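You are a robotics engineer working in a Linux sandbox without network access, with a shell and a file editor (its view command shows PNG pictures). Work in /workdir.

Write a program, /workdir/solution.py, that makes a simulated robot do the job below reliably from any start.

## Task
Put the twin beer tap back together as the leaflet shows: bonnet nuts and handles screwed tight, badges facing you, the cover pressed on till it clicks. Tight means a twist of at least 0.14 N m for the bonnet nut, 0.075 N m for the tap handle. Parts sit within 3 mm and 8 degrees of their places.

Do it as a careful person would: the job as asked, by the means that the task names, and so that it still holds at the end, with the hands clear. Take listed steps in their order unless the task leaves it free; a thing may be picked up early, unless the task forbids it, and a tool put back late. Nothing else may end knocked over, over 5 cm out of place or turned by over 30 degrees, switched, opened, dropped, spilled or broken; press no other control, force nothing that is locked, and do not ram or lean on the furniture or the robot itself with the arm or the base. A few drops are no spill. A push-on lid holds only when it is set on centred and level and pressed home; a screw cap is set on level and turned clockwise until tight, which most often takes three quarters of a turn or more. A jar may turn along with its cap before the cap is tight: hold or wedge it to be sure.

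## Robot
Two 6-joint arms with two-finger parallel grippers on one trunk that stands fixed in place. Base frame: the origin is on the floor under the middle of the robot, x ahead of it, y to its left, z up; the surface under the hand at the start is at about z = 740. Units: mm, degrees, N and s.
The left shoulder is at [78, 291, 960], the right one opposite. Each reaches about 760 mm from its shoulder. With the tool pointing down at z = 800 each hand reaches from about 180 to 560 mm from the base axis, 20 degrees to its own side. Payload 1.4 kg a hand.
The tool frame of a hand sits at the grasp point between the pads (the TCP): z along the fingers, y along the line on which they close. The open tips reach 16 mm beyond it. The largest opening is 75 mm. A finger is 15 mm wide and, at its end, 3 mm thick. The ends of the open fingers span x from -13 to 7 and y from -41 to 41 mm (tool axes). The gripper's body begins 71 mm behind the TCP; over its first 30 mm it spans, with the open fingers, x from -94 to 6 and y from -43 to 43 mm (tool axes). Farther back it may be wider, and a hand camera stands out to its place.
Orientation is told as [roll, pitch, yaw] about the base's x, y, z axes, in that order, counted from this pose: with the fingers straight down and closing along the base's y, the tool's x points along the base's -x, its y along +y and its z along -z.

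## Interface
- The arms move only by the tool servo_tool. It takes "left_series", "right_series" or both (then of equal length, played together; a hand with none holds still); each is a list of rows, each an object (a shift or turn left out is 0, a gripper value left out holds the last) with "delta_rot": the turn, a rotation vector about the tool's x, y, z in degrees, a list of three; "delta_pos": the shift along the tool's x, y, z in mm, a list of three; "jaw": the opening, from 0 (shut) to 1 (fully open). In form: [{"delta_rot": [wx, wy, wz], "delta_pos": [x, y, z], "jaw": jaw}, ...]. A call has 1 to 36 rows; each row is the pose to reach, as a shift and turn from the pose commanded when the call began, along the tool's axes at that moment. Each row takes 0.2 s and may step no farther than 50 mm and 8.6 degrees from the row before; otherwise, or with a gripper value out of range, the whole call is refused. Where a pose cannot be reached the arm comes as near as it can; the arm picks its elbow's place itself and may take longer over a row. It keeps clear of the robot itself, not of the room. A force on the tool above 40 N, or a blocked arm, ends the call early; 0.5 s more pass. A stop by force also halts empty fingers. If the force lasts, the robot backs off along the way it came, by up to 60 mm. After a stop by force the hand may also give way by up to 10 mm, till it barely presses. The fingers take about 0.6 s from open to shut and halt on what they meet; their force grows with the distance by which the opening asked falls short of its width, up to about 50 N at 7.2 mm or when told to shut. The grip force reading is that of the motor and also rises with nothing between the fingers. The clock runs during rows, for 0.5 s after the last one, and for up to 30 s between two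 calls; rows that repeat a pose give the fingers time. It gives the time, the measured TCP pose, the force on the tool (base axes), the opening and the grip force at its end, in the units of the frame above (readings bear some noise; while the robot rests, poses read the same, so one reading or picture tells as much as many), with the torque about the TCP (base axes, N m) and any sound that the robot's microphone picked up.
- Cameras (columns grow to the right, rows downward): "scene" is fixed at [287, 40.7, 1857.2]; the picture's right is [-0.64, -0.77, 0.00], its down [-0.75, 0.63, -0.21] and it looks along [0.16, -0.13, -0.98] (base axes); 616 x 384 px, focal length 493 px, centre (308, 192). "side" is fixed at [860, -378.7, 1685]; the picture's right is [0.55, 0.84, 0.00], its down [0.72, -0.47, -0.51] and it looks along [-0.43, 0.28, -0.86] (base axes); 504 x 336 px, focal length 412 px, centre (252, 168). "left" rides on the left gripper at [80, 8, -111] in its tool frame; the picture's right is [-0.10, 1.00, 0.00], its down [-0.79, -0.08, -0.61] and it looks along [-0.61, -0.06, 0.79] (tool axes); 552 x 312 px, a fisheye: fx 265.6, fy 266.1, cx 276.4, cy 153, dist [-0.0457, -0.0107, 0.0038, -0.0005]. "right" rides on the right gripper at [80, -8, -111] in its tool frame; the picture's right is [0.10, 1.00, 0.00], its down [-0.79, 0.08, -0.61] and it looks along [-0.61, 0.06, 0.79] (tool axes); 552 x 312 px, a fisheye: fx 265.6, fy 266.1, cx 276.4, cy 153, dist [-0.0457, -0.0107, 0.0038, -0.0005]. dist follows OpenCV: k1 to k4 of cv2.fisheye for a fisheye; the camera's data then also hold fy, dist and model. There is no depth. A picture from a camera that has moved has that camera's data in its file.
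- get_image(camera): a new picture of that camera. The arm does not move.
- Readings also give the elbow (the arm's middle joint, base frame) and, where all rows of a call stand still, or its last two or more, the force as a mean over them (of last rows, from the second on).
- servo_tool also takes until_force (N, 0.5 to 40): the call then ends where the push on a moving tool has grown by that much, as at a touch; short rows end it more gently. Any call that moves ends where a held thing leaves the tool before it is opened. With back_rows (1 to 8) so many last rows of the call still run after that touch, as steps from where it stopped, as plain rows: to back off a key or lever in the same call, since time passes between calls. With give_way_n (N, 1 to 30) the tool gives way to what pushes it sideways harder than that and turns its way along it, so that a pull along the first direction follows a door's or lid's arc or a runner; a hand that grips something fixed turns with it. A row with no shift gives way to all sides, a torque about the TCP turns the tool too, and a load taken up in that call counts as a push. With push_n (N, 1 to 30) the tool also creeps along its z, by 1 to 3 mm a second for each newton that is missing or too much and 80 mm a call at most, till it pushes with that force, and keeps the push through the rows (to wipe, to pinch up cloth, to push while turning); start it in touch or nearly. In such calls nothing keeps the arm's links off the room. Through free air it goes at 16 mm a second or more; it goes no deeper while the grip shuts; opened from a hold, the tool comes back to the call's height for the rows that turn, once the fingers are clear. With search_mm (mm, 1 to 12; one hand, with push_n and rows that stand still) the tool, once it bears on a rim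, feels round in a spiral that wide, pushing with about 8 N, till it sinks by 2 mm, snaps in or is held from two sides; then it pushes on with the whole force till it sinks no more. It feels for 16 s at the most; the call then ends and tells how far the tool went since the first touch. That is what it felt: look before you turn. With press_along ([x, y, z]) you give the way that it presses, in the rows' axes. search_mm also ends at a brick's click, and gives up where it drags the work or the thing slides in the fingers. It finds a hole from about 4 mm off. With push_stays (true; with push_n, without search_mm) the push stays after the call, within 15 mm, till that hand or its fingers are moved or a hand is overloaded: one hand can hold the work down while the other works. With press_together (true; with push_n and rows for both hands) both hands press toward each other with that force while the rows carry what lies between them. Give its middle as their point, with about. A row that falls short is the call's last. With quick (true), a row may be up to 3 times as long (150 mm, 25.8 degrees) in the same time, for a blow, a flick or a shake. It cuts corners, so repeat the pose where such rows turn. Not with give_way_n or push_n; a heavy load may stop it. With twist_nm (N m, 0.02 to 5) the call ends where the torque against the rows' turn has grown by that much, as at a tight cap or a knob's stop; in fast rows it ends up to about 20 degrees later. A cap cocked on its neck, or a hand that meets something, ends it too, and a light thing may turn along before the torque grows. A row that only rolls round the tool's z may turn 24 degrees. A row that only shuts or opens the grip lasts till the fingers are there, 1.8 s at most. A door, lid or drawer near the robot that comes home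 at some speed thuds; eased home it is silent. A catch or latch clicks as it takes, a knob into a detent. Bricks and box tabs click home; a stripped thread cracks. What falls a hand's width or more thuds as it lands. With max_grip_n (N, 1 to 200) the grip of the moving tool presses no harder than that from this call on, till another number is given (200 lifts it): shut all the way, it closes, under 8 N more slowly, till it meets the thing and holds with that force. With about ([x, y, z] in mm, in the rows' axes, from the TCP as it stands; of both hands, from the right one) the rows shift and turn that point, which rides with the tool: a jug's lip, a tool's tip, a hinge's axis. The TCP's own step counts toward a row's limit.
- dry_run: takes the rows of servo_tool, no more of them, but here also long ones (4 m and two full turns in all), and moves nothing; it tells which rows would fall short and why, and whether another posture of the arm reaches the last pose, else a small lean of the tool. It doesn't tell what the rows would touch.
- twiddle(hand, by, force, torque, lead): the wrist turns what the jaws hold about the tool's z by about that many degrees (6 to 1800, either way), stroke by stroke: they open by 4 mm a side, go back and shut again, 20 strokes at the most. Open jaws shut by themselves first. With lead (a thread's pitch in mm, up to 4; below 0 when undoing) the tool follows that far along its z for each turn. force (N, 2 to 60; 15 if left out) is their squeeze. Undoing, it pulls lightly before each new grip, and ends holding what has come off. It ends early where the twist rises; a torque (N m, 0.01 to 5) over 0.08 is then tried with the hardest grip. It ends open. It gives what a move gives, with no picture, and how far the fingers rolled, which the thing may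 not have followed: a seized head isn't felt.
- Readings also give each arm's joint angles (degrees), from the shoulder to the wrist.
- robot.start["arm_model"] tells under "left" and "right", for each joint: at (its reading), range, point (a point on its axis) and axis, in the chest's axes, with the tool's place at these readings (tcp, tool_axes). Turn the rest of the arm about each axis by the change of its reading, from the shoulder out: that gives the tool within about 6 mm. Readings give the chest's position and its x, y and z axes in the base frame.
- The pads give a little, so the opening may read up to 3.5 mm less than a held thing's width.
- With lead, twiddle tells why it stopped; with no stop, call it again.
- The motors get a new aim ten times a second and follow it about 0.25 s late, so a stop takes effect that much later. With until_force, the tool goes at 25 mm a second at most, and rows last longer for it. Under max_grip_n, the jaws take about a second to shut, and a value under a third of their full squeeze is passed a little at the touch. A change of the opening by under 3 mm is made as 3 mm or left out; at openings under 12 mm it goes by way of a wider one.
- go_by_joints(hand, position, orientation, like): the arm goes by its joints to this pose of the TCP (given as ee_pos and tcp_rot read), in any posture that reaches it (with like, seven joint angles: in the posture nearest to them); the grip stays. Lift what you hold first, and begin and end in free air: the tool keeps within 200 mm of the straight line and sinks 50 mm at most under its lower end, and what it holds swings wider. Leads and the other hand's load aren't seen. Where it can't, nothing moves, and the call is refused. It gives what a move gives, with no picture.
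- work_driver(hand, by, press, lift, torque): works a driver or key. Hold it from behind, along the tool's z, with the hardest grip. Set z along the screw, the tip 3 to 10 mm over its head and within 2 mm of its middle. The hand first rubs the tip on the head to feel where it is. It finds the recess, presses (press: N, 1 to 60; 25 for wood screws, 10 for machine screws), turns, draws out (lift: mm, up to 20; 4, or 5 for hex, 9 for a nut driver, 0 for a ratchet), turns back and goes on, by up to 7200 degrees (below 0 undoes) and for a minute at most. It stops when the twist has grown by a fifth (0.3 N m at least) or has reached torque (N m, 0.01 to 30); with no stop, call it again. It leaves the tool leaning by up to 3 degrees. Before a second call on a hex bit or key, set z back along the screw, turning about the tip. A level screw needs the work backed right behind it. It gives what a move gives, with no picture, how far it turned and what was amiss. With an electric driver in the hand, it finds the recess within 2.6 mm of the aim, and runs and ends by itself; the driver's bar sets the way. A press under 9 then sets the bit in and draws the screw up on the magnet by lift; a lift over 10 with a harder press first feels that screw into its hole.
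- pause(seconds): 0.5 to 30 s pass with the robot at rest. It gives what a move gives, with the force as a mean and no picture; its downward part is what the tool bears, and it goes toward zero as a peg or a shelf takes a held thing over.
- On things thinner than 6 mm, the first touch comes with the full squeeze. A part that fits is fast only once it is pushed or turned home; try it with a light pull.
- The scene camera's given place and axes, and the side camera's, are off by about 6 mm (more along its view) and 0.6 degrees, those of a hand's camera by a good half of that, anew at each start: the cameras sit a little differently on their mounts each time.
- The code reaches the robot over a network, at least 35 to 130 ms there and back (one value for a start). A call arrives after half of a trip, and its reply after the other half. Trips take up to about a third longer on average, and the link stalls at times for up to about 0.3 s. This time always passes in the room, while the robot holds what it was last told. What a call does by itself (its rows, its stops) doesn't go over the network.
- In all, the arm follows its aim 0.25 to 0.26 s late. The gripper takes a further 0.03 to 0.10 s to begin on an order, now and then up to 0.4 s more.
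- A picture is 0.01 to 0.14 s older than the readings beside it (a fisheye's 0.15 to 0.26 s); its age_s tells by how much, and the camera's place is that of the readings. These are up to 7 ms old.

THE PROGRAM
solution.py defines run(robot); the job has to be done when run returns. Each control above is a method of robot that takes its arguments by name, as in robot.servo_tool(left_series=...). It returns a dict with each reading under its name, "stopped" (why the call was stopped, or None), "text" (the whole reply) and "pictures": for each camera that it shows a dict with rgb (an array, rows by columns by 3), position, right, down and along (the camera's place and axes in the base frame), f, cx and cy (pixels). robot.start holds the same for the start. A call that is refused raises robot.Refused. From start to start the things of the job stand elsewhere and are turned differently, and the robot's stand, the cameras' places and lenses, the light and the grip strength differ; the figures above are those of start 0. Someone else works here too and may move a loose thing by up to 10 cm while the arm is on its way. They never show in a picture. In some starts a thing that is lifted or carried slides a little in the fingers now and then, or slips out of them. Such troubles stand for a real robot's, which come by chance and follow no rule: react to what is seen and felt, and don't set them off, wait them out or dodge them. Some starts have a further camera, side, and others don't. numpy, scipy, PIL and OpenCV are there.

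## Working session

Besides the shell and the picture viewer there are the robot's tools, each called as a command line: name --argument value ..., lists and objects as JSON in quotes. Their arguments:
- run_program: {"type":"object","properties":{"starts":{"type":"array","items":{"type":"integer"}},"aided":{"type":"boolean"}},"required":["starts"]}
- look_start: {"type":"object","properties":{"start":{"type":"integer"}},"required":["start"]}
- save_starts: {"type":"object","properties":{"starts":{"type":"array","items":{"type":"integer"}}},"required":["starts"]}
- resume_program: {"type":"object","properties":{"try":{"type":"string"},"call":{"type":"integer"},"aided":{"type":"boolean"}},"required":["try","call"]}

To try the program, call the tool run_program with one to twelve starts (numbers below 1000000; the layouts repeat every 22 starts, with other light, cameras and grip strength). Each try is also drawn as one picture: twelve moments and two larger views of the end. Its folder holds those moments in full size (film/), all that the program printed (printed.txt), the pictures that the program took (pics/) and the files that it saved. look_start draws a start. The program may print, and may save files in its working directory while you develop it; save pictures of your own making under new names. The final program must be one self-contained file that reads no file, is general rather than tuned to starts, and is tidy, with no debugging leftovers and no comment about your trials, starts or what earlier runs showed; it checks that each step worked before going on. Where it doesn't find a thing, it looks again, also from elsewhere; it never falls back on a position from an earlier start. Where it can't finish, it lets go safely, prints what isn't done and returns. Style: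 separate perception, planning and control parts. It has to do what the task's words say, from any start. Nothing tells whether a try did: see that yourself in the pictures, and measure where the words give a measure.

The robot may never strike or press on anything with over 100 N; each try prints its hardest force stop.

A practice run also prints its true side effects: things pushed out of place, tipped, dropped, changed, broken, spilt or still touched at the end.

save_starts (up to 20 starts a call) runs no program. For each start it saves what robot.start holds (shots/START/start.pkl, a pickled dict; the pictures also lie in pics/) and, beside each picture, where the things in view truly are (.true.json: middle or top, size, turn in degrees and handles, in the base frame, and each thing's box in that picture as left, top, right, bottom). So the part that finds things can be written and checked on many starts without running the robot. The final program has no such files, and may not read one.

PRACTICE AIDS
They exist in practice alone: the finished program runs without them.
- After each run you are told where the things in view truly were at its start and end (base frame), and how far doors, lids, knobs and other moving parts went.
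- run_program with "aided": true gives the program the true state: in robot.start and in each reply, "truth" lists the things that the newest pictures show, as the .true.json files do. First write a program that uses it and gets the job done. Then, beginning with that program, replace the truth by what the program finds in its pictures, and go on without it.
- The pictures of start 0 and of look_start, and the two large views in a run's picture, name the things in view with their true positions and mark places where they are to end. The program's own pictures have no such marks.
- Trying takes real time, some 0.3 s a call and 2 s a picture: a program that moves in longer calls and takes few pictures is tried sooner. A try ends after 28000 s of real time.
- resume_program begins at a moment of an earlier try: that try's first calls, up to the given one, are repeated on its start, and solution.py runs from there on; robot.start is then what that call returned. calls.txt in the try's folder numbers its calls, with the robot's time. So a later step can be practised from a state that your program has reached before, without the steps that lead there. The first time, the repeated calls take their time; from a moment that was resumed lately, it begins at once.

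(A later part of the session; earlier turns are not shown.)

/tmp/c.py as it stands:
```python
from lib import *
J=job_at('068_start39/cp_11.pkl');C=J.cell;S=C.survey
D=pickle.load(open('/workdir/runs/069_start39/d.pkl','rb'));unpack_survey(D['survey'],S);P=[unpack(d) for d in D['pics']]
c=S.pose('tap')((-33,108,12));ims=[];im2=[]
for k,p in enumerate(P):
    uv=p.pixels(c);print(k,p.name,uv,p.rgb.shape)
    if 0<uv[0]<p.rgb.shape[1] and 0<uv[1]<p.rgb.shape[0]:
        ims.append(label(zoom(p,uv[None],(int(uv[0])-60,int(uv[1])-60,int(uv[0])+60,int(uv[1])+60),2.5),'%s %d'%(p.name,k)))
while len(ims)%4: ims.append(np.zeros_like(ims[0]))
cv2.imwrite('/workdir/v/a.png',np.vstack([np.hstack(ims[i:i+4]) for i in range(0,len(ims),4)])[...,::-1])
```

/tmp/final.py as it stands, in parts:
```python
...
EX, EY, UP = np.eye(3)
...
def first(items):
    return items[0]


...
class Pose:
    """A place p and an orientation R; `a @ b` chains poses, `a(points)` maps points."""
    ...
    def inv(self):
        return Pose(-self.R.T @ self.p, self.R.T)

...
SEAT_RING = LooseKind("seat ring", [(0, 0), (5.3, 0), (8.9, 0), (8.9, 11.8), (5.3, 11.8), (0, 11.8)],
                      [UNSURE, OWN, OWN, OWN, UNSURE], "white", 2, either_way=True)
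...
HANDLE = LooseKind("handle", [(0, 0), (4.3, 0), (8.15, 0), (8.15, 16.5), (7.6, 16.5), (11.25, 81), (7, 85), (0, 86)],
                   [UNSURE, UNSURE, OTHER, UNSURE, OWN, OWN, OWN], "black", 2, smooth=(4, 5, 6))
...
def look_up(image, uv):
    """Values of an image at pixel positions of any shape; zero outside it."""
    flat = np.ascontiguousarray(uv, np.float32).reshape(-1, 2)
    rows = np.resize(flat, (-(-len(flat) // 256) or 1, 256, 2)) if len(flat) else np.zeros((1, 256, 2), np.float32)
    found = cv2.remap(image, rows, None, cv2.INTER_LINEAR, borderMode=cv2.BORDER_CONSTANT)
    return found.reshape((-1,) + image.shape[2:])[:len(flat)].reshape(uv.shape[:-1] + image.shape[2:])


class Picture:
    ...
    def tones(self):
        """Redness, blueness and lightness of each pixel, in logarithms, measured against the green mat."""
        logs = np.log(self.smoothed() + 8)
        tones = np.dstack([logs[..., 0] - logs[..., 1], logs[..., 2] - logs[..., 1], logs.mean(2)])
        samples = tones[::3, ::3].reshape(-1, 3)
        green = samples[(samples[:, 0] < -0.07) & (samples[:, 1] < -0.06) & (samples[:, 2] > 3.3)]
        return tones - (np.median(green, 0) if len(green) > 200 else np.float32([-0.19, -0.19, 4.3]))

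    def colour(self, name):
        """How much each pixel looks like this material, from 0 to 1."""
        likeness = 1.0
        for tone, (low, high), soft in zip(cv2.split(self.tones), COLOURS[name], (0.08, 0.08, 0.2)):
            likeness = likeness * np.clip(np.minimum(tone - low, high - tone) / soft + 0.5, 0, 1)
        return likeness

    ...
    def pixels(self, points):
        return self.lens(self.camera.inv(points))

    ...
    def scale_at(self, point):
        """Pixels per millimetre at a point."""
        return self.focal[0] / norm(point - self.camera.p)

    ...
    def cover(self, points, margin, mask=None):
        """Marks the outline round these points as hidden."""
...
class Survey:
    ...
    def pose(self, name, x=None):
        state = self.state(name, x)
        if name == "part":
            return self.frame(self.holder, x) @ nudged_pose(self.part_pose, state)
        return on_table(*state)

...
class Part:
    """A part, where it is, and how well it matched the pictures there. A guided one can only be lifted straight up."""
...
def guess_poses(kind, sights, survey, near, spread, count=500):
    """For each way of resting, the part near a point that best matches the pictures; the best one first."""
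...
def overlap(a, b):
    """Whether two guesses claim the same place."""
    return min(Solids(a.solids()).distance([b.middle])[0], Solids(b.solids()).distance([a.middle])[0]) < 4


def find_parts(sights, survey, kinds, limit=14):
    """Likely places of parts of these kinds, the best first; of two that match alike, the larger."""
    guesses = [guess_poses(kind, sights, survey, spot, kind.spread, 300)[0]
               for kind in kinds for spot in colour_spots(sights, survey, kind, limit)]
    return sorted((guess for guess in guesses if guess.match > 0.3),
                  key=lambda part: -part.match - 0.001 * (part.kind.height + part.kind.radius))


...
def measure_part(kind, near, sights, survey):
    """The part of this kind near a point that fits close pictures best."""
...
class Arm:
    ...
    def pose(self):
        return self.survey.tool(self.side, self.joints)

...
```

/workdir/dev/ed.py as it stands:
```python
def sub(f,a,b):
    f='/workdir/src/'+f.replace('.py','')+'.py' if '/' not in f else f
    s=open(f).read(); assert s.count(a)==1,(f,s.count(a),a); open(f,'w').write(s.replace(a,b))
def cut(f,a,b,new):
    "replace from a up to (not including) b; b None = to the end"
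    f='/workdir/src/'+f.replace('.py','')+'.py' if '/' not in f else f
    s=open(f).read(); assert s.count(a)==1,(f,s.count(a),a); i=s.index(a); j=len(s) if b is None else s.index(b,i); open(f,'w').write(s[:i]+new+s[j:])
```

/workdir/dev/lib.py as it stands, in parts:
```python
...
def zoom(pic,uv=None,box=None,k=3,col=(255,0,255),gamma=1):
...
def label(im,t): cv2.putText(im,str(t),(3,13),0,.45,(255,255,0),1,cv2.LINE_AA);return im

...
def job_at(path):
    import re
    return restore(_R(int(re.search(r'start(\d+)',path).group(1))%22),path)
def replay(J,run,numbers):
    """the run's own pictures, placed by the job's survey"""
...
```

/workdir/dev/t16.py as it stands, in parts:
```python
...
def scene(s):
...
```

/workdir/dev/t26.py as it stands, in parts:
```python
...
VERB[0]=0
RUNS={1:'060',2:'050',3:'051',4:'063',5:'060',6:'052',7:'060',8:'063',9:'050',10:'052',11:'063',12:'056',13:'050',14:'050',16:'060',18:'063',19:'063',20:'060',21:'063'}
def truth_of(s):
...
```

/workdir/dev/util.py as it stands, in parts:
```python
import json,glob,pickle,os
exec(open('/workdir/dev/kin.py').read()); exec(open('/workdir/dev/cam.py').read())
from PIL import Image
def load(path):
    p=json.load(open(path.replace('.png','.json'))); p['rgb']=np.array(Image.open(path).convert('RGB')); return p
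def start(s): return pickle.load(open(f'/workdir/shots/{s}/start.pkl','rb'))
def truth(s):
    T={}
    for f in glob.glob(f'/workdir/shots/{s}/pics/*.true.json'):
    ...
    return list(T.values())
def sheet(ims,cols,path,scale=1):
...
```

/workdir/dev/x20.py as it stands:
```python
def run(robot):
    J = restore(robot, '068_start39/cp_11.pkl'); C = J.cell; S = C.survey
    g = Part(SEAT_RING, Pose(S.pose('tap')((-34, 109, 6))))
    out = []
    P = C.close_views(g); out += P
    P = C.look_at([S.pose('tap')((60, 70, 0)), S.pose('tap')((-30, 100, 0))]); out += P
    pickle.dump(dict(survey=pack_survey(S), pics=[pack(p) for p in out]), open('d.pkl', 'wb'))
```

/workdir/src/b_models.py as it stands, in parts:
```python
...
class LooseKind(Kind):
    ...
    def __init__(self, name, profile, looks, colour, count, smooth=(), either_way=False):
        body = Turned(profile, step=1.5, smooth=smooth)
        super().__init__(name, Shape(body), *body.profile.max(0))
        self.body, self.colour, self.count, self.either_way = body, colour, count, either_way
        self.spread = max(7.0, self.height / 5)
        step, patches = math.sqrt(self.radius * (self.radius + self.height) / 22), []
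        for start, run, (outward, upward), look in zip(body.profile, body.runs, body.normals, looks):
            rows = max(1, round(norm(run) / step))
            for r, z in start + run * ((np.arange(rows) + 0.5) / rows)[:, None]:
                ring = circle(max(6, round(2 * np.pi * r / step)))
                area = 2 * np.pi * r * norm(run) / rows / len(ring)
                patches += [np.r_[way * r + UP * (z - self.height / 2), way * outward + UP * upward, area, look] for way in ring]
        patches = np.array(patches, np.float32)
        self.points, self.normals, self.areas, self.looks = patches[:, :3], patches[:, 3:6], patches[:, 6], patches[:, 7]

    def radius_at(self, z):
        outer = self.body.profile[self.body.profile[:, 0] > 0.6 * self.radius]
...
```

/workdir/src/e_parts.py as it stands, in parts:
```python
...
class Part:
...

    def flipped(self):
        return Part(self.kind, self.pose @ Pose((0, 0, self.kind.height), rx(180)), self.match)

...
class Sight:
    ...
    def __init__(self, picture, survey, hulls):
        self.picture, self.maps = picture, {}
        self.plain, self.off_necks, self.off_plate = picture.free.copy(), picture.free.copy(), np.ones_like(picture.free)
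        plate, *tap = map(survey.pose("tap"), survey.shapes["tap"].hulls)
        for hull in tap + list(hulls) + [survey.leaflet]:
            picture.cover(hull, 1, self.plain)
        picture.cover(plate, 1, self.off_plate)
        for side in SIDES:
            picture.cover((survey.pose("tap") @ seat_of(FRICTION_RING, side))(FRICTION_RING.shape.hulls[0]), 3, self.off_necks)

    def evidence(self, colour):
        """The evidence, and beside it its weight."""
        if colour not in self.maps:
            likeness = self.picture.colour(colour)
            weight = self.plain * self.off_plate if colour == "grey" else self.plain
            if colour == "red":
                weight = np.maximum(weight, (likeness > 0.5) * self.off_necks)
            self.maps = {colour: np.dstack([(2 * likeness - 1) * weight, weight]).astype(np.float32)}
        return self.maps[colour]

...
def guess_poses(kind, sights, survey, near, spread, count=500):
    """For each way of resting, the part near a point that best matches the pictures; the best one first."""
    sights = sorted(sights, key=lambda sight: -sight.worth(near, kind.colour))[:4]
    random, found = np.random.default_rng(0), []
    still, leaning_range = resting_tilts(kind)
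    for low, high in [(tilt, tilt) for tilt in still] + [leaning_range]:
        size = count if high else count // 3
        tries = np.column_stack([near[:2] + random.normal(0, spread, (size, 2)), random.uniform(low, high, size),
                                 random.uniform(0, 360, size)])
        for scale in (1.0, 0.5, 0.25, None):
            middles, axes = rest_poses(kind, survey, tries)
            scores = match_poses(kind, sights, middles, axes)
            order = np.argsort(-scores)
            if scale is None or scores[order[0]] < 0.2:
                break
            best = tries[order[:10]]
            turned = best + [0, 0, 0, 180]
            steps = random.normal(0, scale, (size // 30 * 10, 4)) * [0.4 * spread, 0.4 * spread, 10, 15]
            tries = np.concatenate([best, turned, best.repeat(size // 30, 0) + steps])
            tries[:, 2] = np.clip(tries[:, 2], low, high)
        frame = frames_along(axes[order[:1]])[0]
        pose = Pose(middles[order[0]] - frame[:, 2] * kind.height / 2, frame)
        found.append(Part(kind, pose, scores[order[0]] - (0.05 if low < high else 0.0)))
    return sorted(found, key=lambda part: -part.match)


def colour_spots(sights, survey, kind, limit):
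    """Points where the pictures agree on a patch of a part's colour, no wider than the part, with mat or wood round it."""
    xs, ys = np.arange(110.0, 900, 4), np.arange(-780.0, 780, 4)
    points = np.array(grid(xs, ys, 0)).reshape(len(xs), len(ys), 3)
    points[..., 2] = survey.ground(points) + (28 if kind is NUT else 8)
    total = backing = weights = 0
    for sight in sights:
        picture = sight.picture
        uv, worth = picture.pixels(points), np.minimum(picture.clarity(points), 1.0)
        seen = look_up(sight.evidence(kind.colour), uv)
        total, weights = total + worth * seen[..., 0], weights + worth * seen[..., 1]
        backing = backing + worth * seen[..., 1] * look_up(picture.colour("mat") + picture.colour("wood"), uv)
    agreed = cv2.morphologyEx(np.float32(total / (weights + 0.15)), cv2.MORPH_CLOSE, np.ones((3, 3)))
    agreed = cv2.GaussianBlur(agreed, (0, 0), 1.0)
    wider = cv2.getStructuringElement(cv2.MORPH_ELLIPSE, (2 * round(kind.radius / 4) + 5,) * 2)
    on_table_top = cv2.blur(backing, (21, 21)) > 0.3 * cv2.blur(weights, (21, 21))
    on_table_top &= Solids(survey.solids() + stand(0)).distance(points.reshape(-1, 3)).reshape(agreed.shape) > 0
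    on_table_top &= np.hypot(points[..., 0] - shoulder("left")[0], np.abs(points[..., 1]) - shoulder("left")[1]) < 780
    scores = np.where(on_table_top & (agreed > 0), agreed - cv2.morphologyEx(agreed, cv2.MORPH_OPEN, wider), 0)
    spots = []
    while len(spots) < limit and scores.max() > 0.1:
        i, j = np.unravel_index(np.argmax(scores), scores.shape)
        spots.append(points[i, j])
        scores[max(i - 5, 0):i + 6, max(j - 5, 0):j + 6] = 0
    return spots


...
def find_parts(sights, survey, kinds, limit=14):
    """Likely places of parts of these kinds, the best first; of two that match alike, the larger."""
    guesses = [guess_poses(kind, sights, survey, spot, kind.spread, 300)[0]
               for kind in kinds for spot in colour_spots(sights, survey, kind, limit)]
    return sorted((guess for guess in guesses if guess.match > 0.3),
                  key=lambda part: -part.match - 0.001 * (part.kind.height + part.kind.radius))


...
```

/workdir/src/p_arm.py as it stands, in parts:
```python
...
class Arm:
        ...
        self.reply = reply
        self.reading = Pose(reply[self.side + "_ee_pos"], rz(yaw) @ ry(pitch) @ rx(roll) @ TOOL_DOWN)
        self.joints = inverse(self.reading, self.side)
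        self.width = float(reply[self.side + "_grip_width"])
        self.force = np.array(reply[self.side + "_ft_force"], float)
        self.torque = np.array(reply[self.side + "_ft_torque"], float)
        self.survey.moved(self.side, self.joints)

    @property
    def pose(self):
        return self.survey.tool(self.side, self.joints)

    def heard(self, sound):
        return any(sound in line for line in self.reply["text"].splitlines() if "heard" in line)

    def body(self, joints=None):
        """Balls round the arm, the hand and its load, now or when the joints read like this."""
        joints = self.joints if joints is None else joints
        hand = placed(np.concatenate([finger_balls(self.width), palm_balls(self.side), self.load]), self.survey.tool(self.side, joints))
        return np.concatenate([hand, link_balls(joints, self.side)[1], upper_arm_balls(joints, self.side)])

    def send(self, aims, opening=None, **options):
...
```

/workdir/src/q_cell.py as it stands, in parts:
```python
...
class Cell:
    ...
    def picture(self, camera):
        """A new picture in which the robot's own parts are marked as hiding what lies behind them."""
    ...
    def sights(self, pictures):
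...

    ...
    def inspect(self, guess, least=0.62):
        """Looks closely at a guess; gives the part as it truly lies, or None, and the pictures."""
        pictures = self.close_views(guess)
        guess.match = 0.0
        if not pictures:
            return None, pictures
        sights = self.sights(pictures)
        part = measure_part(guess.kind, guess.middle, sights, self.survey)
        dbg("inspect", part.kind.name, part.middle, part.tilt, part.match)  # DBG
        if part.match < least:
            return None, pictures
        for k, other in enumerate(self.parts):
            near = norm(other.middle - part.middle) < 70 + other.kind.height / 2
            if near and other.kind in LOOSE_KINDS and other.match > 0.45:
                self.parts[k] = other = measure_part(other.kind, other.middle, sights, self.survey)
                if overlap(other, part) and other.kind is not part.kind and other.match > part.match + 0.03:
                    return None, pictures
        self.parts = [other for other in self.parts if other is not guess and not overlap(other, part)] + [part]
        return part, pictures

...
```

View /workdir/v/a.png

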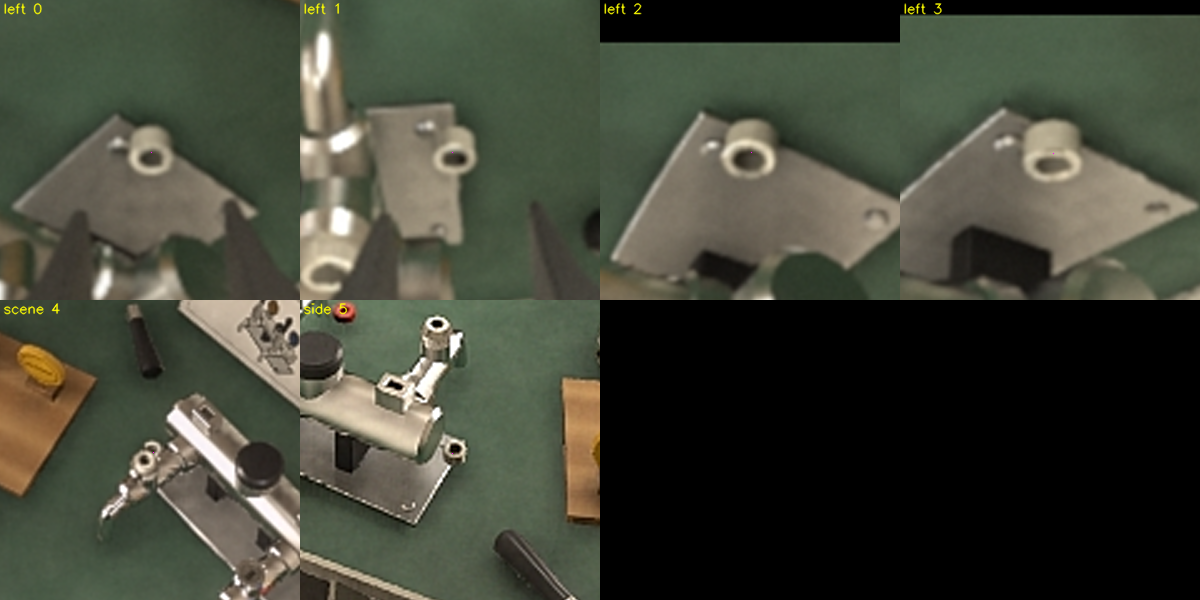

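```bash
cd /workdir; cat > /tmp/e.py <<'E'
from ed import *
sub('e_parts','''            likeness = self.picture.colour(colour)
            weight =''','''            likeness = self.picture.colour(colour)
            if colour == "white":
                likeness = likeness * np.maximum(self.off_plate, self.lighter_than_plate())
            weight =''')
sub('e_parts','''    def evidence(self, colour):''','''    def lighter_than_plate(self):
        """How clearly, from 0 to 1, each pixel is lighter than the tap's steel plate round it."""
        lightness, on_plate = self.picture.tones[..., 2], self.plain * (1 - self.off_plate) * self.picture.colour("white")
        size = (int(np.clip(45 * self.plate_scale, 9, 91)),) * 2
        level = cv2.blur(lightness * on_plate, size) / (cv2.blur(on_plate, size) + 1e-3)
        return np.clip((lightness - level) / 0.1, 0, 1)

    def evidence(self, colour):''')
sub('e_parts','''        picture.cover(plate, 1, self.off_plate)
''','''        picture.cover(plate, 1, self.off_plate)
        self.plate_scale = picture.scale_at(plate.mean(0))
''')
sub('e_parts','''look_up(picture.colour("mat") + picture.colour("wood"), uv)''','''look_up(picture.colour("mat") + picture.colour("wood") + 1 - sight.off_plate, uv)''')
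E
dev/py /tmp/e.py; cat >> /tmp/c.py <<'E'
Ss=C.sights(P);ims=[]
for k,s in enumerate(Ss):
    p=s.picture;uv=p.pixels(c)
    e=s.evidence('white');q=__import__('copy').copy(p);q.rgb=np.dstack([e[...,0]*127+128]*2+[e[...,1]*255]).clip(0,255).astype(np.uint8)
    ims.append(label(zoom(q,uv[None],(int(uv[0])-60,int(uv[1])-60,int(uv[0])+60,int(uv[1])+60),2.5),'%s %d'%(p.name,k)))
while len(ims)%4: ims.append(np.zeros_like(ims[0]))
cv2.imwrite('/workdir/v/a.png',np.vstack([np.hstack(ims[i:i+4]) for i in range(0,len(ims),4)])[...,::-1])
for sl in (slice(0,2),slice(2,4)):
    m=measure_part(SEAT_RING,c+[3,-3,0],Ss[sl],S);print(S.pose('tap').inv(m.middle),m.tilt,m.match)
print([(S.pose('tap').inv(p.middle).round(),round(p.match,2)) for p in find_parts(Ss[2:],S,[SEAT_RING])])
E
rm -f v/a.png; dev/py /tmp/c.py | tail -8; sed -i "s/20:'060',21:'063'}/20:'060',21:'063',39:'068',44:'068',37:'068'}/" dev/t26.py; dev/py t26.py s 39
```

```text
3 left [235.75  54.91] (312, 552, 3)
4 scene [301.83 148.47] (384, 616, 3)
5 side [286.51 249.85] (336, 504, 3)
measure seat ring [(0, 168, 0.78, 0.76), (6, 165, 0.8, 0.76), (90, 53, 0.61, 0.56)]
[-34.12 109.03  11.51] 0.3565267804341148 0.7676642914400782
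measure seat ring [(6, 121, 0.73, 0.81), (1, 117, 0.71, 0.8), (91, 32, 0.53, 0.54)]
[-34.17 108.8   11.49] 1.0023249308732092 0.756609513044329
[(array([ 57., 245.,   9.]), np.float64(0.73)), (array([ 1., -4., 12.]), np.float64(0.68)), (array([-33., 108.,  12.]), np.float64(0.62)), (array([ -53., -101.,   14.]), np.float64(0.52)), (array([ 34., -70.,  14.]), np.float64(0.52)), (array([-223.,  199.,    9.]), np.float64(0.5)), (array([  3., 106.,  14.]), np.float64(0.49)), (array([  3., 110.,  14.]), np.float64(0.45)), (array([ -34., -107.,   14.]), np.float64(0.43)), (array([ 35., -90.,  16.]), np.float64(0.43)), (array([-132., -314.,   20.]), np.float64(0.42)), (array([ -57., -430.,   10.]), np.float64(0.4)), (array([  0., -95.,  14.]), np.float64(0.39))]
39  2.0s | s *95 *80 66
```

View /workdir/v/a.png

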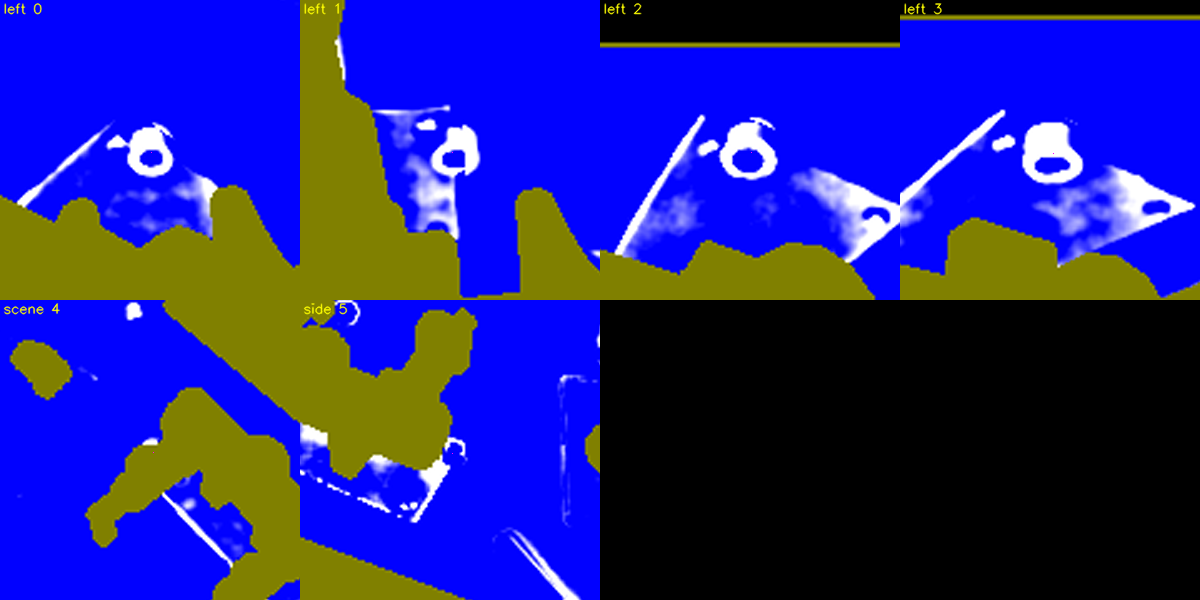

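```bash
cd /workdir; cat > /tmp/e.py <<'E'
from ed import *
sub('q_cell','''        for k, other in enumerate(self.parts):
            near =''','''        if part.kind is SEAT_RING:  # The steel end of a handle looks much like one.
            rival = guess_poses(HANDLE, sights, self.survey, part.middle, 30)[0]
            if rival.match > 0.6 and not any(other.kind is HANDLE and overlap(other, rival) for other in self.parts):
                self.parts.append(rival)
        for k, other in enumerate(self.parts):
            near =''')
sub('q_cell','''other.kind is not part.kind and other.match > part.match + 0.03:''','''other.kind is not part.kind and other.merit > part.merit + 0.03:''')
sub('e_parts','''    def flipped(self):''','''    @property
    def merit(self):
        """The match, raised for a large part, which is less likely to match by chance."""
        return self.match + 0.002 * (self.kind.height + self.kind.radius)

    def flipped(self):''')
sub('e_parts','''    return sorted((guess for guess in guesses if guess.match > 0.3),
                  key=lambda part: -part.match - 0.001 * (part.kind.height + part.kind.radius))''','''    return sorted((guess for guess in guesses if guess.match > 0.3), key=lambda part: -part.merit)''')
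sub('e_parts','''the best first; of two that match alike, the larger."""''','''the best first."""''')
E
dev/py /tmp/e.py; dev/py t26.py csfbh
```

```text
 1  6.2s | c *74 52 | s *94 *90 64 | f *84 *81 | b *93 *90 75 | h *83 *83 62
 2  5.9s | c *70 58 | s *88 *87 64 | f *90 *83 | b *92 *84 63 | h *88 *84 74
 3  6.4s | c *86 44 | s *92 *82 68 | f *85 *84 | b *93 *91 69 | h *90 85 MISS [[301.0, -262.0, 756.0]]
 4  5.5s | c *78 52 | s *91 *91 81 | f *91 *86 | b *89 *79 65 | h 82 *67 59 MISS [[358.0, 446.0, 751.0]]
 5  6.1s | c *83 46 | s *87 *81 55 | f *85 *82 | b *95 *86 60 | h *90 78 *71 56
 6  6.0s | c *73 59 | s *94 *88 59 | f *83 *82 | b *93 *84 49 | h *85 *81 70
 7  5.8s | c *73 51 | s *84 *81 60 | f *90 *82 | b *90 *89 54 | h 86 *85 82 *78 75
 8  5.3s | c *74 32 | s *92 *89 60 | f *91 *82 | b *93 *78 75 | h *88 *75 73
 9  5.1s | c *80 54 | s *91 *85 73 | f *82 *80 | b *91 *90 78 | h 73 *73 71 MISS [[333.0, 357.0, 755.0]]
10  5.1s | c *77 49 | s *88 *82 60 | f *82 *75 | b *85 *84 68 | h *88 *74 61
11  6.4s | c *66 51 | s *94 *93 64 | f *88 *85 | b *83 *76 60 | h *88 *76 69
12  6.3s | c *77 48 | s *91 *88 69 | f *85 *85 | b *91 *86 63 | h *89 *77 68
13  6.7s | c *80 59 | s *86 *86 69 | f *80 *78 | b *86 *86 64 | h *80 71 69 *67 65
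14  7.1s | c *73 69 | s *93 *88 61 | f *84 *79 | b *89 *84 57 | h *80 *75 62
16  8.3s | c *78 64 | s *91 *87 68 | f *86 *85 | b *94 *93 54 | h *83 77 *77 69
18  6.7s | c *72 43 | s *94 *90 66 | f *85 *62 | b *93 *90 61 | h *89 *84 47
19  6.9s | c *75 59 | s *94 *74 64 | f *85 *81 | b *93 *92 59 | h *83 *72 68
20  7.0s | c *83 29 | s *89 *82 68 | f *87 *84 | b *82 *81 64 | h *82 *77 72
21  6.7s | c *64 47 | s *87 *79 70 | f *88 *85 | b *87 *85 55 | h *88 *77 71
39  6.9s | c *74 61 | s *95 *80 66 | f *89 *89 | b *83 *82 74 | h *89 73 67 63 54 48 47 *44
44  6.9s | c *82 55 | s *96 *93 75 | f *89 *83 | b *91 *87 72 | h *74 *72 71
37  7.2s | c *63 44 | s *93 *93 69 | f *90 *80 | b *93 *90 63 | h *92 73 MISS [[571.0, -212.0, 761.0]]
```

```bash
cd /workdir; sed -i 's/self.match + 0.002 \*/self.match + 0.0015 */' src/e_parts.py; ls runs/068_start39/pics/*.png | sed 's/.*\///; s/.png//' | sort -n | awk -F_ '$1>113 && $1<260' | tr '\n' ' '
```

```text
119_left 121_left 123_left 126_left 129_left 131_left 133_left 136_left 138_left 142_right 144_right 147_left 150_left 153_left 156_left 168_left 171_left 173_scene 174_side 176_left 178_left 182_left 185_left 196_left 198_left 200_scene 201_side 203_left 205_left 208_left 211_left 224_left 226_left 228_scene 229_side 231_left 233_left 237_left 240_left 250_left 253_left 255_scene 256_side 258_left 
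```

```bash
cd /workdir; cat > /tmp/c.py <<'E'
from lib import *
for nos,at in (((142,144),(494,-260,759)),((147,150),(641,233,752)),((176,178),(614,237,752)),((203,205),(588,243,752)),((231,233),(571,243,752))):
    J=job_at('068_start39/cp_11.pkl');C=J.cell;S=C.survey
    C.parts=[p for p in C.parts if p.kind is not HANDLE]
    P=replay(J,'068_start39',nos);C.close_views=lambda g:P
    g=Part(SEAT_RING,Pose(np.array(at,float)-6*UP));C.parts.append(g);t=time.time()
    print('=>',C.inspect(g)[0],time.time()-t)
E
dev/py /tmp/c.py | grep -v improve | cut -c1-170
```

```text
measure seat ring [(54, -24, 0.66, 0.69), (91, -107, 0.54, 0.47), (0, 138, 0.44, 0.41)]
inspect seat ring [ 493.88 -259.77  759.56] 54.1019825843547 0.6464160784859267
measure bonnet nut [(90, -111, 0.59, 0.28), (83, -116, 0.57, 0.31), (0, -13, 0.45, 0.23), (89, 69, 0.56, 0.28), (90, 68, 0.63, 0.3), (180, -113, 0.52, 0.19)]
measure seat ring [(54, -24, 0.66, 0.69), (91, -107, 0.54, 0.47), (0, 137, 0.44, 0.41)]
measure handle [(87, -117, 0.71, 0.79), (87, -117, 0.73, 0.79)]
=> None 1.2729017734527588
measure seat ring [(39, -21, 0.81, 0.76), (89, 95, 0.6, 0.45), (1, 147, 0.28, 0.43)]
inspect seat ring [642.84 233.58 752.3 ] 38.71338804939136 0.7516882597529773
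measure bonnet nut [(87, 77, 0.5, 0.24), (86, 76, 0.53, 0.24), (1, 19, 0.64, 0.25), (89, -107, 0.38, 0.19), (98, -99, 0.53, 0.23), (179, -164, 0.66, 0.25)]
measure seat ring [(39, -21, 0.81, 0.76), (89, 95, 0.6, 0.45), (1, 147, 0.28, 0.43)]
measure cover [(39, -23, 0.6, 0.57), (1, -17, 0.42, 0.34)]
measure handle [(89, 79, 0.71, 0.48), (90, 77, 0.71, 0.48)]
=> <lib.Part object at 0x7ff7e97167b0> 1.348341703414917
measure seat ring [(51, -6, 0.67, 0.8), (88, 96, 0.54, 0.5), (0, -154, 0.3, 0.47)]
inspect seat ring [614.84 237.07 752.41] 51.11389755734311 0.7057138229837847
measure bonnet nut [(90, -91, 0.48, 0.25), (49, -1, 0.32, 0.32), (0, -139, 0.57, 0.24), (90, 87, 0.53, 0.22), (178, 174, 0.66, 0.24)]
measure seat ring [(46, -3, 0.77, 0.81), (0, -153, 0.3, 0.47)]
measure cover [(50, -6, 0.61, 0.57), (0, 133, 0.42, 0.34)]
measure handle [(88, -96, 0.82, 0.72), (88, -96, 0.82, 0.72)]
=> None 1.262376308441162
measure seat ring [(52, -11, 0.87, 0.8), (88, 95, 0.68, 0.5), (0, 147, 0.57, 0.51)]
inspect seat ring [588.8  242.73 752.64] 51.91370500574473 0.8080799727257326
measure bonnet nut [(91, -96, 0.56, 0.35), (89, 83, 0.58, 0.33)]
measure seat ring [(90, -82, 0.41, 0.0), (0, -85, 0.35, 0.0), (35, 13, 0.35, 0.0)]
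measure cover [(0, 39, 0.51, 0.31)]
measure handle [(87, -104, 0.83, 0.67), (87, -104, 0.83, 0.67)]
=> None 1.0695958137512207
measure seat ring [(59, 4, 0.82, 0.78), (91, -176, 0.7, 0.54), (0, -118, 0.39, 0.48)]
inspect seat ring [571.37 242.34 752.19] 58.6693200377305 0.7667733958490374
measure bonnet nut [(92, -79, 0.66, 0.34), (90, 92, 0.18, 0.18)]
measure seat ring [(0, 84, 0.42, 0.29), (89, -99, 0.35, 0.41), (31, 21, 0.72, 0.31)]
measure cover [(0, 43, 0.39, 0.3)]
measure handle [(87, -89, 0.81, 0.65), (88, -88, 0.8, 0.65)]
=> None 1.0632398128509521
```

```bash
cd /workdir; grep -n "STEP\|TROUBLE\|inspect\|Route\|SLID" runs/068_start36/log.txt | sed -n '1,28p' | cut -c1-170; grep -n "seat ring middle\|parts board" runs/068_start36/printed.txt | head; python - <<'E'
import json,glob
for f in glob.glob('/workdir/shots/14/pics/*scene.true.json'):
    for t in json.load(open(f))['things']: print(t['name'],t['centre'],t.get('tilt'))
E
```

```text
75:STEP cover left
81:inspect cover [229.97, -375.5, 747.06] 0.19 0.78
83:Route cove fit 1.92 ('right', 20, 20) [-302.0, -214.0, 7.0] 0
146:STEP seat ring left
153:inspect seat ring [427.42, 255.99, 749.95] 90.48 0.67
156:Route seat rest 4.0 ('left', 15, 40) [-101.0, 417.0, 10.0] 90
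174:TROUBLE seat ring left the fingers missed the seat ring
192:inspect seat ring [319.49, -162.43, 745.89] 0.29 0.9
193:Route seat fit 0.69 ('right', 10, 10) [-212.0, -1.0, 6.0] 0
268:STEP seat ring right
276:inspect seat ring [424.45, 252.18, 748.65] 0.96 0.84
284:inspect bonnet nut [398.63, 295.83, 757.09] 89.36 0.74
287:Route bonn rest 3.96 ('left', 14, 14) [-131.0, 457.0, 17.0] 89
330:inspect seat ring [419.23, 253.95, 755.52] 0.29 0.84
331:Route seat fit 1.75 ('right', 50, 50) [-110.0, 415.0, 16.0] 0
343:TROUBLE seat ring right the seat ring is no longer where it was
360:inspect seat ring [419.8, 254.97, 755.49] 0.49 0.84
361:Route seat fit 1.83 ('left', 50, 50) [-110.0, 415.0, 15.0] 0
373:TROUBLE seat ring right the seat ring is no longer where it was
389:inspect seat ring [420.46, 254.93, 755.46] 0.35 0.84
390:Route seat fit 1.88 ('left', 50, 50) [-110.0, 415.0, 15.0] 0
402:TROUBLE seat ring right the seat ring is no longer where it was
419:inspect seat ring [298.92, -34.69, 752.72] 51.28 0.6
427:inspect seat ring [421.19, 254.73, 755.46] 0.37 0.84
428:Route seat fit 1.93 ('left', 50, 50) [-110.0, 415.0, 15.0] 0
439:TROUBLE seat ring right the seat ring is no longer where it was
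455:inspect seat ring [421.76, 254.68, 755.46] 0.17 0.84
456:Route seat fit 2.06 ('right', 50, 50) [-110.0, 415.0, 15.0] 0
seat ring [431.0, 256.0, 750.0] 40
ball lever [466.0, 127.0, 788.0] 0
friction ring [545.0, 161.0, 744.0] 0
beer badge [458.0, 53.0, 783.0] 0
seat ring [320.0, -161.0, 746.0] 0
ball lever [487.0, -425.0, 788.0] 0
friction ring [550.0, -350.0, 744.0] 0
water badge [487.0, -350.0, 783.0] 0
bonnet nut [404.0, 292.0, 757.0] 90
tap handle [297.0, -1.0, 751.0] 87
bonnet nut [316.0, -259.0, 757.0] 0
tap handle [377.0, -507.0, 760.0] 86
manifold cover [231.0, -374.0, 747.0] 0
parts board [426.0, 132.0, 759.0] 0
parts board [447.0, -425.0, 759.0] 0
```

```bash
cd /workdir; cat > /tmp/e.py <<'E'
from ed import *
sub('e_parts','''            turned = best + [0, 0, 0, 180]
''','''            turned = best + np.column_stack([2 * kind.lopsided * axes[order[:10], :2], np.zeros(10), np.full(10, 180)])
''')
sub('b_models','''patches[:, 6], patches[:, 7]
''','''patches[:, 6], patches[:, 7]
        self.lopsided = (self.points[self.looks > 0, 2].min() + self.points[self.looks > 0, 2].max()) / 2
''')
E
dev/py /tmp/e.py; dev/py /tmp/c.py | grep "handle\|=>" | cut -c1-170; dev/py t26.py h; sed -n '156,175p;330,345p;360,374p' runs/068_start36/log.txt | cut -c1-190
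```

```text
measure handle [(87, -117, 0.71, 0.79), (87, -117, 0.73, 0.79)]
=> None 1.288257360458374
measure handle [(88, -116, 0.76, 0.77), (91, 76, 0.71, 0.48)]
=> None 1.4236910343170166
measure handle [(88, -96, 0.82, 0.72), (88, -96, 0.82, 0.72)]
=> None 1.3058676719665527
measure handle [(87, -105, 0.83, 0.67), (87, -104, 0.83, 0.67)]
=> None 1.0090725421905518
measure handle [(87, 103, 0.75, 0.48), (88, -88, 0.81, 0.65)]
=> None 1.0291709899902344
 1  1.7s | h *83 *83 62
 2  1.6s | h *88 *85 74
 3  1.6s | h *90 85 MISS [[301.0, -262.0, 756.0]]
 4  1.4s | h 83 *68 59 MISS [[358.0, 446.0, 751.0]]
 5  1.5s | h *90 78 *71 68
 6  1.5s | h *85 *81 70
 7  1.5s | h 86 *85 80 *79 75
 8  1.6s | h *87 *75 75
 9  1.5s | h 73 *73 71 MISS [[333.0, 357.0, 755.0]]
10  1.5s | h *88 *74 64
11  1.5s | h *86 *76 69
12  1.4s | h *89 *77 68
13  1.5s | h *80 72 69 *68 64
14  1.4s | h *80 *74 62
16  1.9s | h *83 *79 77
18  1.6s | h *90 *84 54
19  1.5s | h *84 *72 68
20  1.5s | h *82 *80 75
21  1.6s | h *88 *78 71
39  1.5s | h *89 73 67 63 59 *56 54
44  1.5s | h *74 *73 71
37  1.5s | h *91 *74 65
Route seat rest 4.0 ('left', 15, 40) [-101.0, 417.0, 10.0] 90
improve left doubt 4.5 ['part'] [[33.0, 69.0]]
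improve left doubt 1.8 ['part'] [[43.0, 75.0]]
  send l 10 to [425.7, 252.6, 810.6] err [-0.4, -1.0, 1.0] [-0.3, -0.3, -0.3] F [-0.5, 0.2, 2.0] T [0.01, 0.01, -0.01] w 26.3 0.1  
  send l 2 to [426.6, 253.5, 809.9] err [-0.1, -1.1, 0.8] [-0.3, -0.1, -0.3] F [-2.3, 0.0, 0.4] T [-0.04, 0.02, -0.03] w 26.3 0.0  
improve left doubt 2.8 ['tap', 'left board', 'right board', 'part'] [[0.0, 0.0], [33.0, 39.0], [0.0, 0.0], [20.0, 41.0]]
T 10 seat r - fit 0.48 off [6.9, -130.9, 1.3] tilt 91 F [-2, 0, 0] true -11.9 t40 e-t [-5, 0, 0]
  send l 4 to [424.3, 253.8, 784.2] err [-1.0, -0.5, 2.0] [-0.2, 0.4, -0.3] F [0.0, -0.5, 1.4] T [-0.06, 0.05, 0.0] w 26.3 0.0  
improve left doubt 1.7 ['tap', 'left board', 'right board', 'part'] [[0.0, 0.0], [39.0, 49.0], [0.0, 0.0], [39.0, 69.0]]
T 11 seat r - fit 0.57 off [6.6, -130.6, 1.3] tilt 91 F [0, 0, 1] true -11.9 t40 e-t [-5, 0, 0]
  send l 3 to [424.5, 253.6, 769.8] err [-1.0, -0.5, 1.6] [-0.1, 0.3, -0.3] F [-0.7, -0.8, 0.9] T [-0.02, 0.05, -0.03] w 26.3 0.0  
  send l 3 to [427.0, 253.4, 765.7] err [1.4, -0.5, 2.0] [-0.1, -0.2, -0.1] F [0.1, -1.0, 3.6] T [0.06, 0.05, 0.0] w 26.3 0.0  
  send l 2 to [428.2, 253.2, 765.2] err [3.6, -0.7, 1.7] [-0.2, -0.9, -0.1] F [2.6, -1.2, 1.9] T [0.1, 0.08, 0.01] w 26.3 0.0  
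  send l 2 to [426.0, 253.3, 765.1] err [3.1, -0.6, 1.5] [-0.2, -0.8, 0.0] F [-2.4, -0.2, 2.2] T [0.05, 0.01, 0.02] w 26.3 0.1  
  send l 2 to [427.5, 253.7, 766.5] err [4.6, -0.2, 2.9] [-0.3, -1.2, 0.1] F [-0.1, -0.2, 4.6] T [0.04, 0.01, -0.04] w 16.3 54.9 {'max_grip_n': 200} 
gripped 16.3 11.8
  send l 2 to [428.4, 253.0, 767.5] err [5.5, -0.9, 3.9] [-0.3, -1.4, 0.0] F [-1.0, 0.2, 0.2] T [0.03, 0.0, 0.0] w 26.3 0.0 {'max_grip_n': 200} 
  send l 5 to [421.2, 254.3, 806.9] err [-1.0, 0.3, -1.6] [-0.1, 0.1, 0.2] F [-0.1, -1.6, -2.0] T [-0.03, -0.03, 0.01] w 26.3 0.0  
TROUBLE seat ring left the fingers missed the seat ring
  send l 3 to [418.4, 255.3, 829.4] err [-0.6, 0.5, -0.9] [-0.1, 0.1, -0.1] F [0.0, -0.7, -1.9] T [0.0, 0.0, 0.0] w 26.3 0.0  
inspect seat ring [419.23, 253.95, 755.52] 0.29 0.84
Route seat fit 1.75 ('right', 50, 50) [-110.0, 415.0, 16.0] 0
improve left doubt 3.9 ['part'] [[63.0, 76.0]]
improve left doubt 1.8 ['part'] [[62.0, 76.0]]
  send l 9 to [238.4, 291.2, 1010.3] err [-0.3, 0.2, -0.3] [0.4, 0.1, 0.2] F [0.6, 0.0, 0.1] T [0.05, -0.01, 0.04] w 48.5 0.2  
  send r 20 to [411.0, 248.2, 815.9] err [-1.7, -0.6, 1.5] [-0.0, 0.2, 0.4] F [-3.6, -6.6, 1.9] T [-0.03, 0.04, 0.07] w 31.4 0.0  
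  send r 2 to [414.4, 247.5, 814.5] err [-0.2, -0.5, 2.0] [-0.1, 0.2, -0.2] F [-5.0, -8.4, 1.5] T [0.0, -0.03, -0.04] w 31.4 0.1  
improve right doubt 4.2 ['tap', 'left board', 'right board', 'part'] [[0.0, 0.0], [43.0, 65.0], [0.0, 0.0], [55.0, 85.0]]
T 28 seat r - fit 0.65 off [-37.3, 477.8, -85.2] tilt 1 F [-5, -8, 2] true -93.2 t0 e-t [-11, 0, 8]
  send r 4 to [411.3, 243.1, 784.6] err [-0.1, 1.2, 1.7] [0.4, 0.2, 0.0] F [1.7, 4.4, 0.1] T [-0.06, 0.07, -0.05] w 31.4 0.0  
improve right doubt 2.0 ['tap', 'left board', 'right board', 'part'] [[0.0, 0.0], [43.0, 82.0], [0.0, 0.0], [17.0, 65.0]]
improve right doubt 2.0 ['tap', 'left board', 'right board'] [[0.0, 0.0], [46.0, 85.0], [0.0, 0.0]]
T 29 seat r - fit 0.27 off [-37.5, 477.8, -85.2] tilt 1 F [2, 4, 0] true -93.2 t0 e-t [-12, 0, 8]
TROUBLE seat ring right the seat ring is no longer where it was
  send r 4 to [410.9, 243.3, 805.4] err [-0.4, 0.9, -2.0] [0.1, 0.2, 0.1] F [2.4, 4.5, -3.2] T [0.02, 0.02, -0.02] w 31.4 0.0  
  send r 20 to [241.2, -288.9, 1007.5] err [1.6, -0.1, -0.2] [-0.2, -0.3, -0.4] F [1.5, 0.3, 1.7] T [-0.03, -0.02, -0.04] w 31.4 0.1  
inspect seat ring [419.8, 254.97, 755.49] 0.49 0.84
Route seat fit 1.83 ('left', 50, 50) [-110.0, 415.0, 15.0] 0
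improve left doubt 4.0 ['part'] [[66.0, 80.0]]
improve left doubt 1.8 ['part'] [[63.0, 78.0]]
  send l 10 to [410.6, 255.7, 813.2] err [-1.6, 0.6, -1.5] [-0.1, 0.5, 0.3] F [-1.0, 0.4, 0.0] T [0.01, 0.05, 0.05] w 32.2 0.0  
  send l 2 to [412.0, 254.8, 814.6] err [-0.8, 0.1, -0.8] [-0.2, 0.4, 0.3] F [1.1, 1.2, 1.8] T [-0.03, 0.04, -0.03] w 32.2 0.1  
improve left doubt 1.9 ['tap', 'left board', 'right board', 'part'] [[160.0, 271.0], [61.0, 134.0], [6.0, 16.0], [40.0, 84.0]]
improve left doubt 1.9 ['tap', 'left board', 'part'] [[159.0, 271.0], [61.0, 134.0], [40.0, 84.0]]
T 30 seat r - fit 0.48 off [-37.6, 484.9, -84.8] tilt 1 F [1, 1, 2] true -93.2 t0 e-t [-11, 7, 8]
  send l 4 to [409.1, 256.3, 787.1] err [-1.4, 0.3, 0.4] [0.1, 0.2, -0.2] F [0.7, -0.1, 1.8] T [-0.02, 0.05, -0.02] w 32.2 0.1  
improve left doubt 1.1 ['tap', 'left board', 'right board', 'part'] [[156.0, 262.0], [74.0, 150.0], [7.0, 18.0], [28.0, 79.0]]
improve left doubt 1.0 ['tap', 'left board'] [[156.0, 262.0], [75.0, 155.0]]
T 31 seat r - fit 0.36 off [-37.9, 484.6, -84.9] tilt 1 F [1, 0, 2] true -93.2 t0 e-t [-11, 7, 8]
TROUBLE seat ring right the seat ring is no longer where it was
  send l 4 to [409.9, 256.2, 811.8] err [-0.2, 0.6, -0.1] [-0.1, 0.1, 0.2] F [-0.2, -0.4, -3.2] T [-0.04, -0.05, 0.01] w 32.2 0.1  
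```

```bash
cd /workdir; sed -n 1,150p src/r_carry.py
```

```text
# ----------------------------------------------------------------------------
# Control: taking a part, carrying it and setting it in place
# ----------------------------------------------------------------------------

DRAG_PUSH = 5.0


class Carry:
    """One part on its way, from the grasp to the release. Heights are those of its foot over its place."""

    FEELING = [(0, 0), (0, 0), (-1.2, 0), (1.2, 0), (0, 1), (0, -1), (-2.4, 0), (2.4, 0), (-1.2, -1), (1.2, 1),
               (-1.2, 1), (1.2, -1), (-3.6, 0), (3.6, 0)]
    ASTRAY = 9.0  # A part this far off its line is beside its place, and is not pushed on.

    def __init__(self, cell, part, route, fussy):
        self.cell, self.survey, self.arm = cell, cell.survey, cell.arms[route.pick.side]
        self.least_fit = 0.46 if fussy and part.kind is not LEVER else 0.4
        self.part, self.kind, self.pick, self.place = part, part.kind, route.pick, route.place
        self.drift = np.zeros(3)
        self.taken = self.at_seat = False
        self.aim_at("tap", self.place)

    def aim_at(self, base, place):
        """Makes the part's place that of this Hold, to be found by way of the thing `base`."""
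        self.base, self.place = base, place
        self.target = self.survey.pose(base).inv @ place.tool @ place.grasp.pose.inv

    @property
    def pose(self):
        return self.survey.pose("part")

    @property
    def holding(self):
        return self.survey.holder is not None and self.arm.width > self.pick.grasp.width - 4.5

    def look(self, fresh=False, unseen=0.0):
        """Takes a picture and fits the part and the fixed things to it; gives the part's fit, or `unseen`."""
        survey, picture, clutter = self.survey, self.cell.picture(self.arm.side), self.cell.clutter(self.part)
        if not survey.holder:
            fits = survey.improve(picture, survey.known + ["part"], clutter)
        elif self.holding:
            fits = {"part": survey.check_hold(picture, fresh), **survey.improve(picture, survey.known, clutter)}
        else:
            raise Trouble("the %s slipped out of the fingers" % self.kind.name)
        snap(picture, self.survey, fits, self.kind)  # DBG
        rep(self)  # DBG
        return fits.get("part", unseen)

    def approach(self, pictures):
        """Brings the open fingers round the part, checking on the way that it is still there."""
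        arm, survey, pick, part = self.arm, self.survey, self.pick, self.part
        frame = pick.tool @ pick.grasp.pose.inv
        if part.kind not in LOOSE_KINDS:
            survey.follow(part.kind.shape, frame, [2, 2, 0.5, 2, 2, 2])
        else:
            survey.follow(part.kind.shape, frame, [3, 3, 0.4, 1, 1, 6] if part.still else [3, 3, 2, 5, 5, 5])
        for picture in pictures:
            survey.improve(picture, ["part"], self.cell.clutter(part))
        self.cell.park(self.cell.other(arm))
        arm.travel(arm.joints_for(pick.tool.shifted(pick.access)), self.cell.room(arm), pick.opening)
        for share in (1.0, 0.4):
            arm.move((self.pose @ pick.grasp.pose).shifted(share * pick.access), within=3)
            if self.look(unseen=1.0) < self.least_fit:
                raise Trouble("the %s is no longer where it was" % part.kind.name)
        tool = self.pose @ pick.grasp.pose
        arm.move(tool.shifted(0.1 * pick.access), within=1.0)
        arm.move(tool, within=1.2, step=3)
        return tool

    def drag(self, pictures):
        """Presses the shut fingertips on the part and draws it over the table; gives the place where it should be now."""
        arm, shift = self.arm, self.place.tool.p - self.pick.tool.p
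        tool, tip = self.approach(pictures), SHUT_TIPS.mean(0)
        line = [tool] + list(itertools.takewhile(arm.reaches, (tool.shifted(share * shift) for share in (0, *np.linspace(0, 1, 30), 1))))
        arm.send([arm.aim_for(pose, -DRAG_PUSH * UP, pose(tip)) for pose in line])
        arm.withdraw(line[-1], self.place.access)
        self.survey.strained(arm.side, 1)
        self.part.match = 0.5
        return self.pose.shifted(line[-1].p - tool.p)

    def take(self, pictures):
        arm, survey, grasp, kind = self.arm, self.survey, self.pick.grasp, self.kind
        tool = self.approach(pictures)
        arm.grip(0)
        dbg("gripped", arm.width, grasp.width)  # DBG
        if not -3.0 < arm.width - grasp.width < 2.5:
            arm.grip(self.pick.opening)
            arm.withdraw(tool, self.pick.access)
            raise Trouble("the fingers missed the %s" % kind.name)
        self.cell.parts.remove(self.part)
        self.taken = True
        survey.hand_over(arm.side)
        survey.loosen_grip([1, 3, 1, 5, 4, 4] if kind is BADGE else [0.5, 3, 0.5, 3, 1, 3])
        survey.observe(lambda x: nudged_pose(survey.part_pose, survey.state("part", x))(grasp.centred)[:, 1],
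                       [0.3] * len(grasp.centred))
        heights = np.linspace(0, kind.height, 5)
        arm.load = placed(np.array([(0, 0, z, kind.radius + 1) for z in heights]), survey.held)
        for offset in self.pick.legs:
            arm.withdraw(tool, offset)
        if self.look(fresh=True) < self.least_fit - 0.05:
            raise Trouble("the %s lies askew in the fingers" % kind.name)

    def tool_for(self, pose):
        """The pose of the tool that gives the held part this one, or, if the arm cannot do that, at least its foot."""
        held, planned = self.survey.held, self.place.tool.R
        wanted = swing(planned @ held.axis, pose.axis) @ planned if self.kind in LOOSE_KINDS else pose.R @ held.R.T
        for share in np.linspace(1, 0, 11):
            R = rotation(share * turn_of(wanted @ planned.T)) @ planned
            tool = Pose(pose.p - R @ held.p, R)
            if self.arm.reaches(tool):
                break
        return tool

    @property
    def seat(self):
        return self.survey.pose(self.base) @ self.target

    @property
    def height(self):
        return self.pose.p[2] - self.seat.p[2]

    def station(self, height, ahead=0.0, tilt=0.0, across=0.0):
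        """The part's pose near its place; `ahead` is away from the hand's camera, and a tilt lowers the near edge."""
        onward = unit((self.place.tool.axis - self.place.tool.R[:, 0]) * [1, 1, 0])
        sideways = cross(UP, onward)
        return self.seat.shifted(height * UP + ahead * onward + across * sideways).turned(rotation(-tilt * sideways))

    def bring(self):
        self.arm.travel(self.arm.joints_for(self.tool_for(self.station(self.place.rise))), self.cell.room(self.arm))
        self.look()

    def hover(self, *station, within=1.2):
        """Holds the part at a station in free air, looking until the pictures agree."""
        self.drift = np.zeros(3)
        for _ in range(3):
            self.arm.move(self.tool_for(self.station(*station)))
            self.look()
            if norm((self.pose.p - self.station(*station).p) * [1, 1, 0.4]) < within:
                break

    def stroke(self, keys):
        """Runs through (rows, pose of the part, downward push) in one go, and looks where the part has got to."""
        aims = [self.arm.aim]
        for rows, pose, push in keys:
            start, goal = aims[-1], self.arm.aim_for(self.tool_for(pose.shifted(-self.drift)), -push * UP, pose.p)
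            aims += [start.toward(goal, (k + 1) / rows) for k in range(rows)]
        self.arm.send(aims[1:])
        self.survey.strained(self.arm.side, 2)
```

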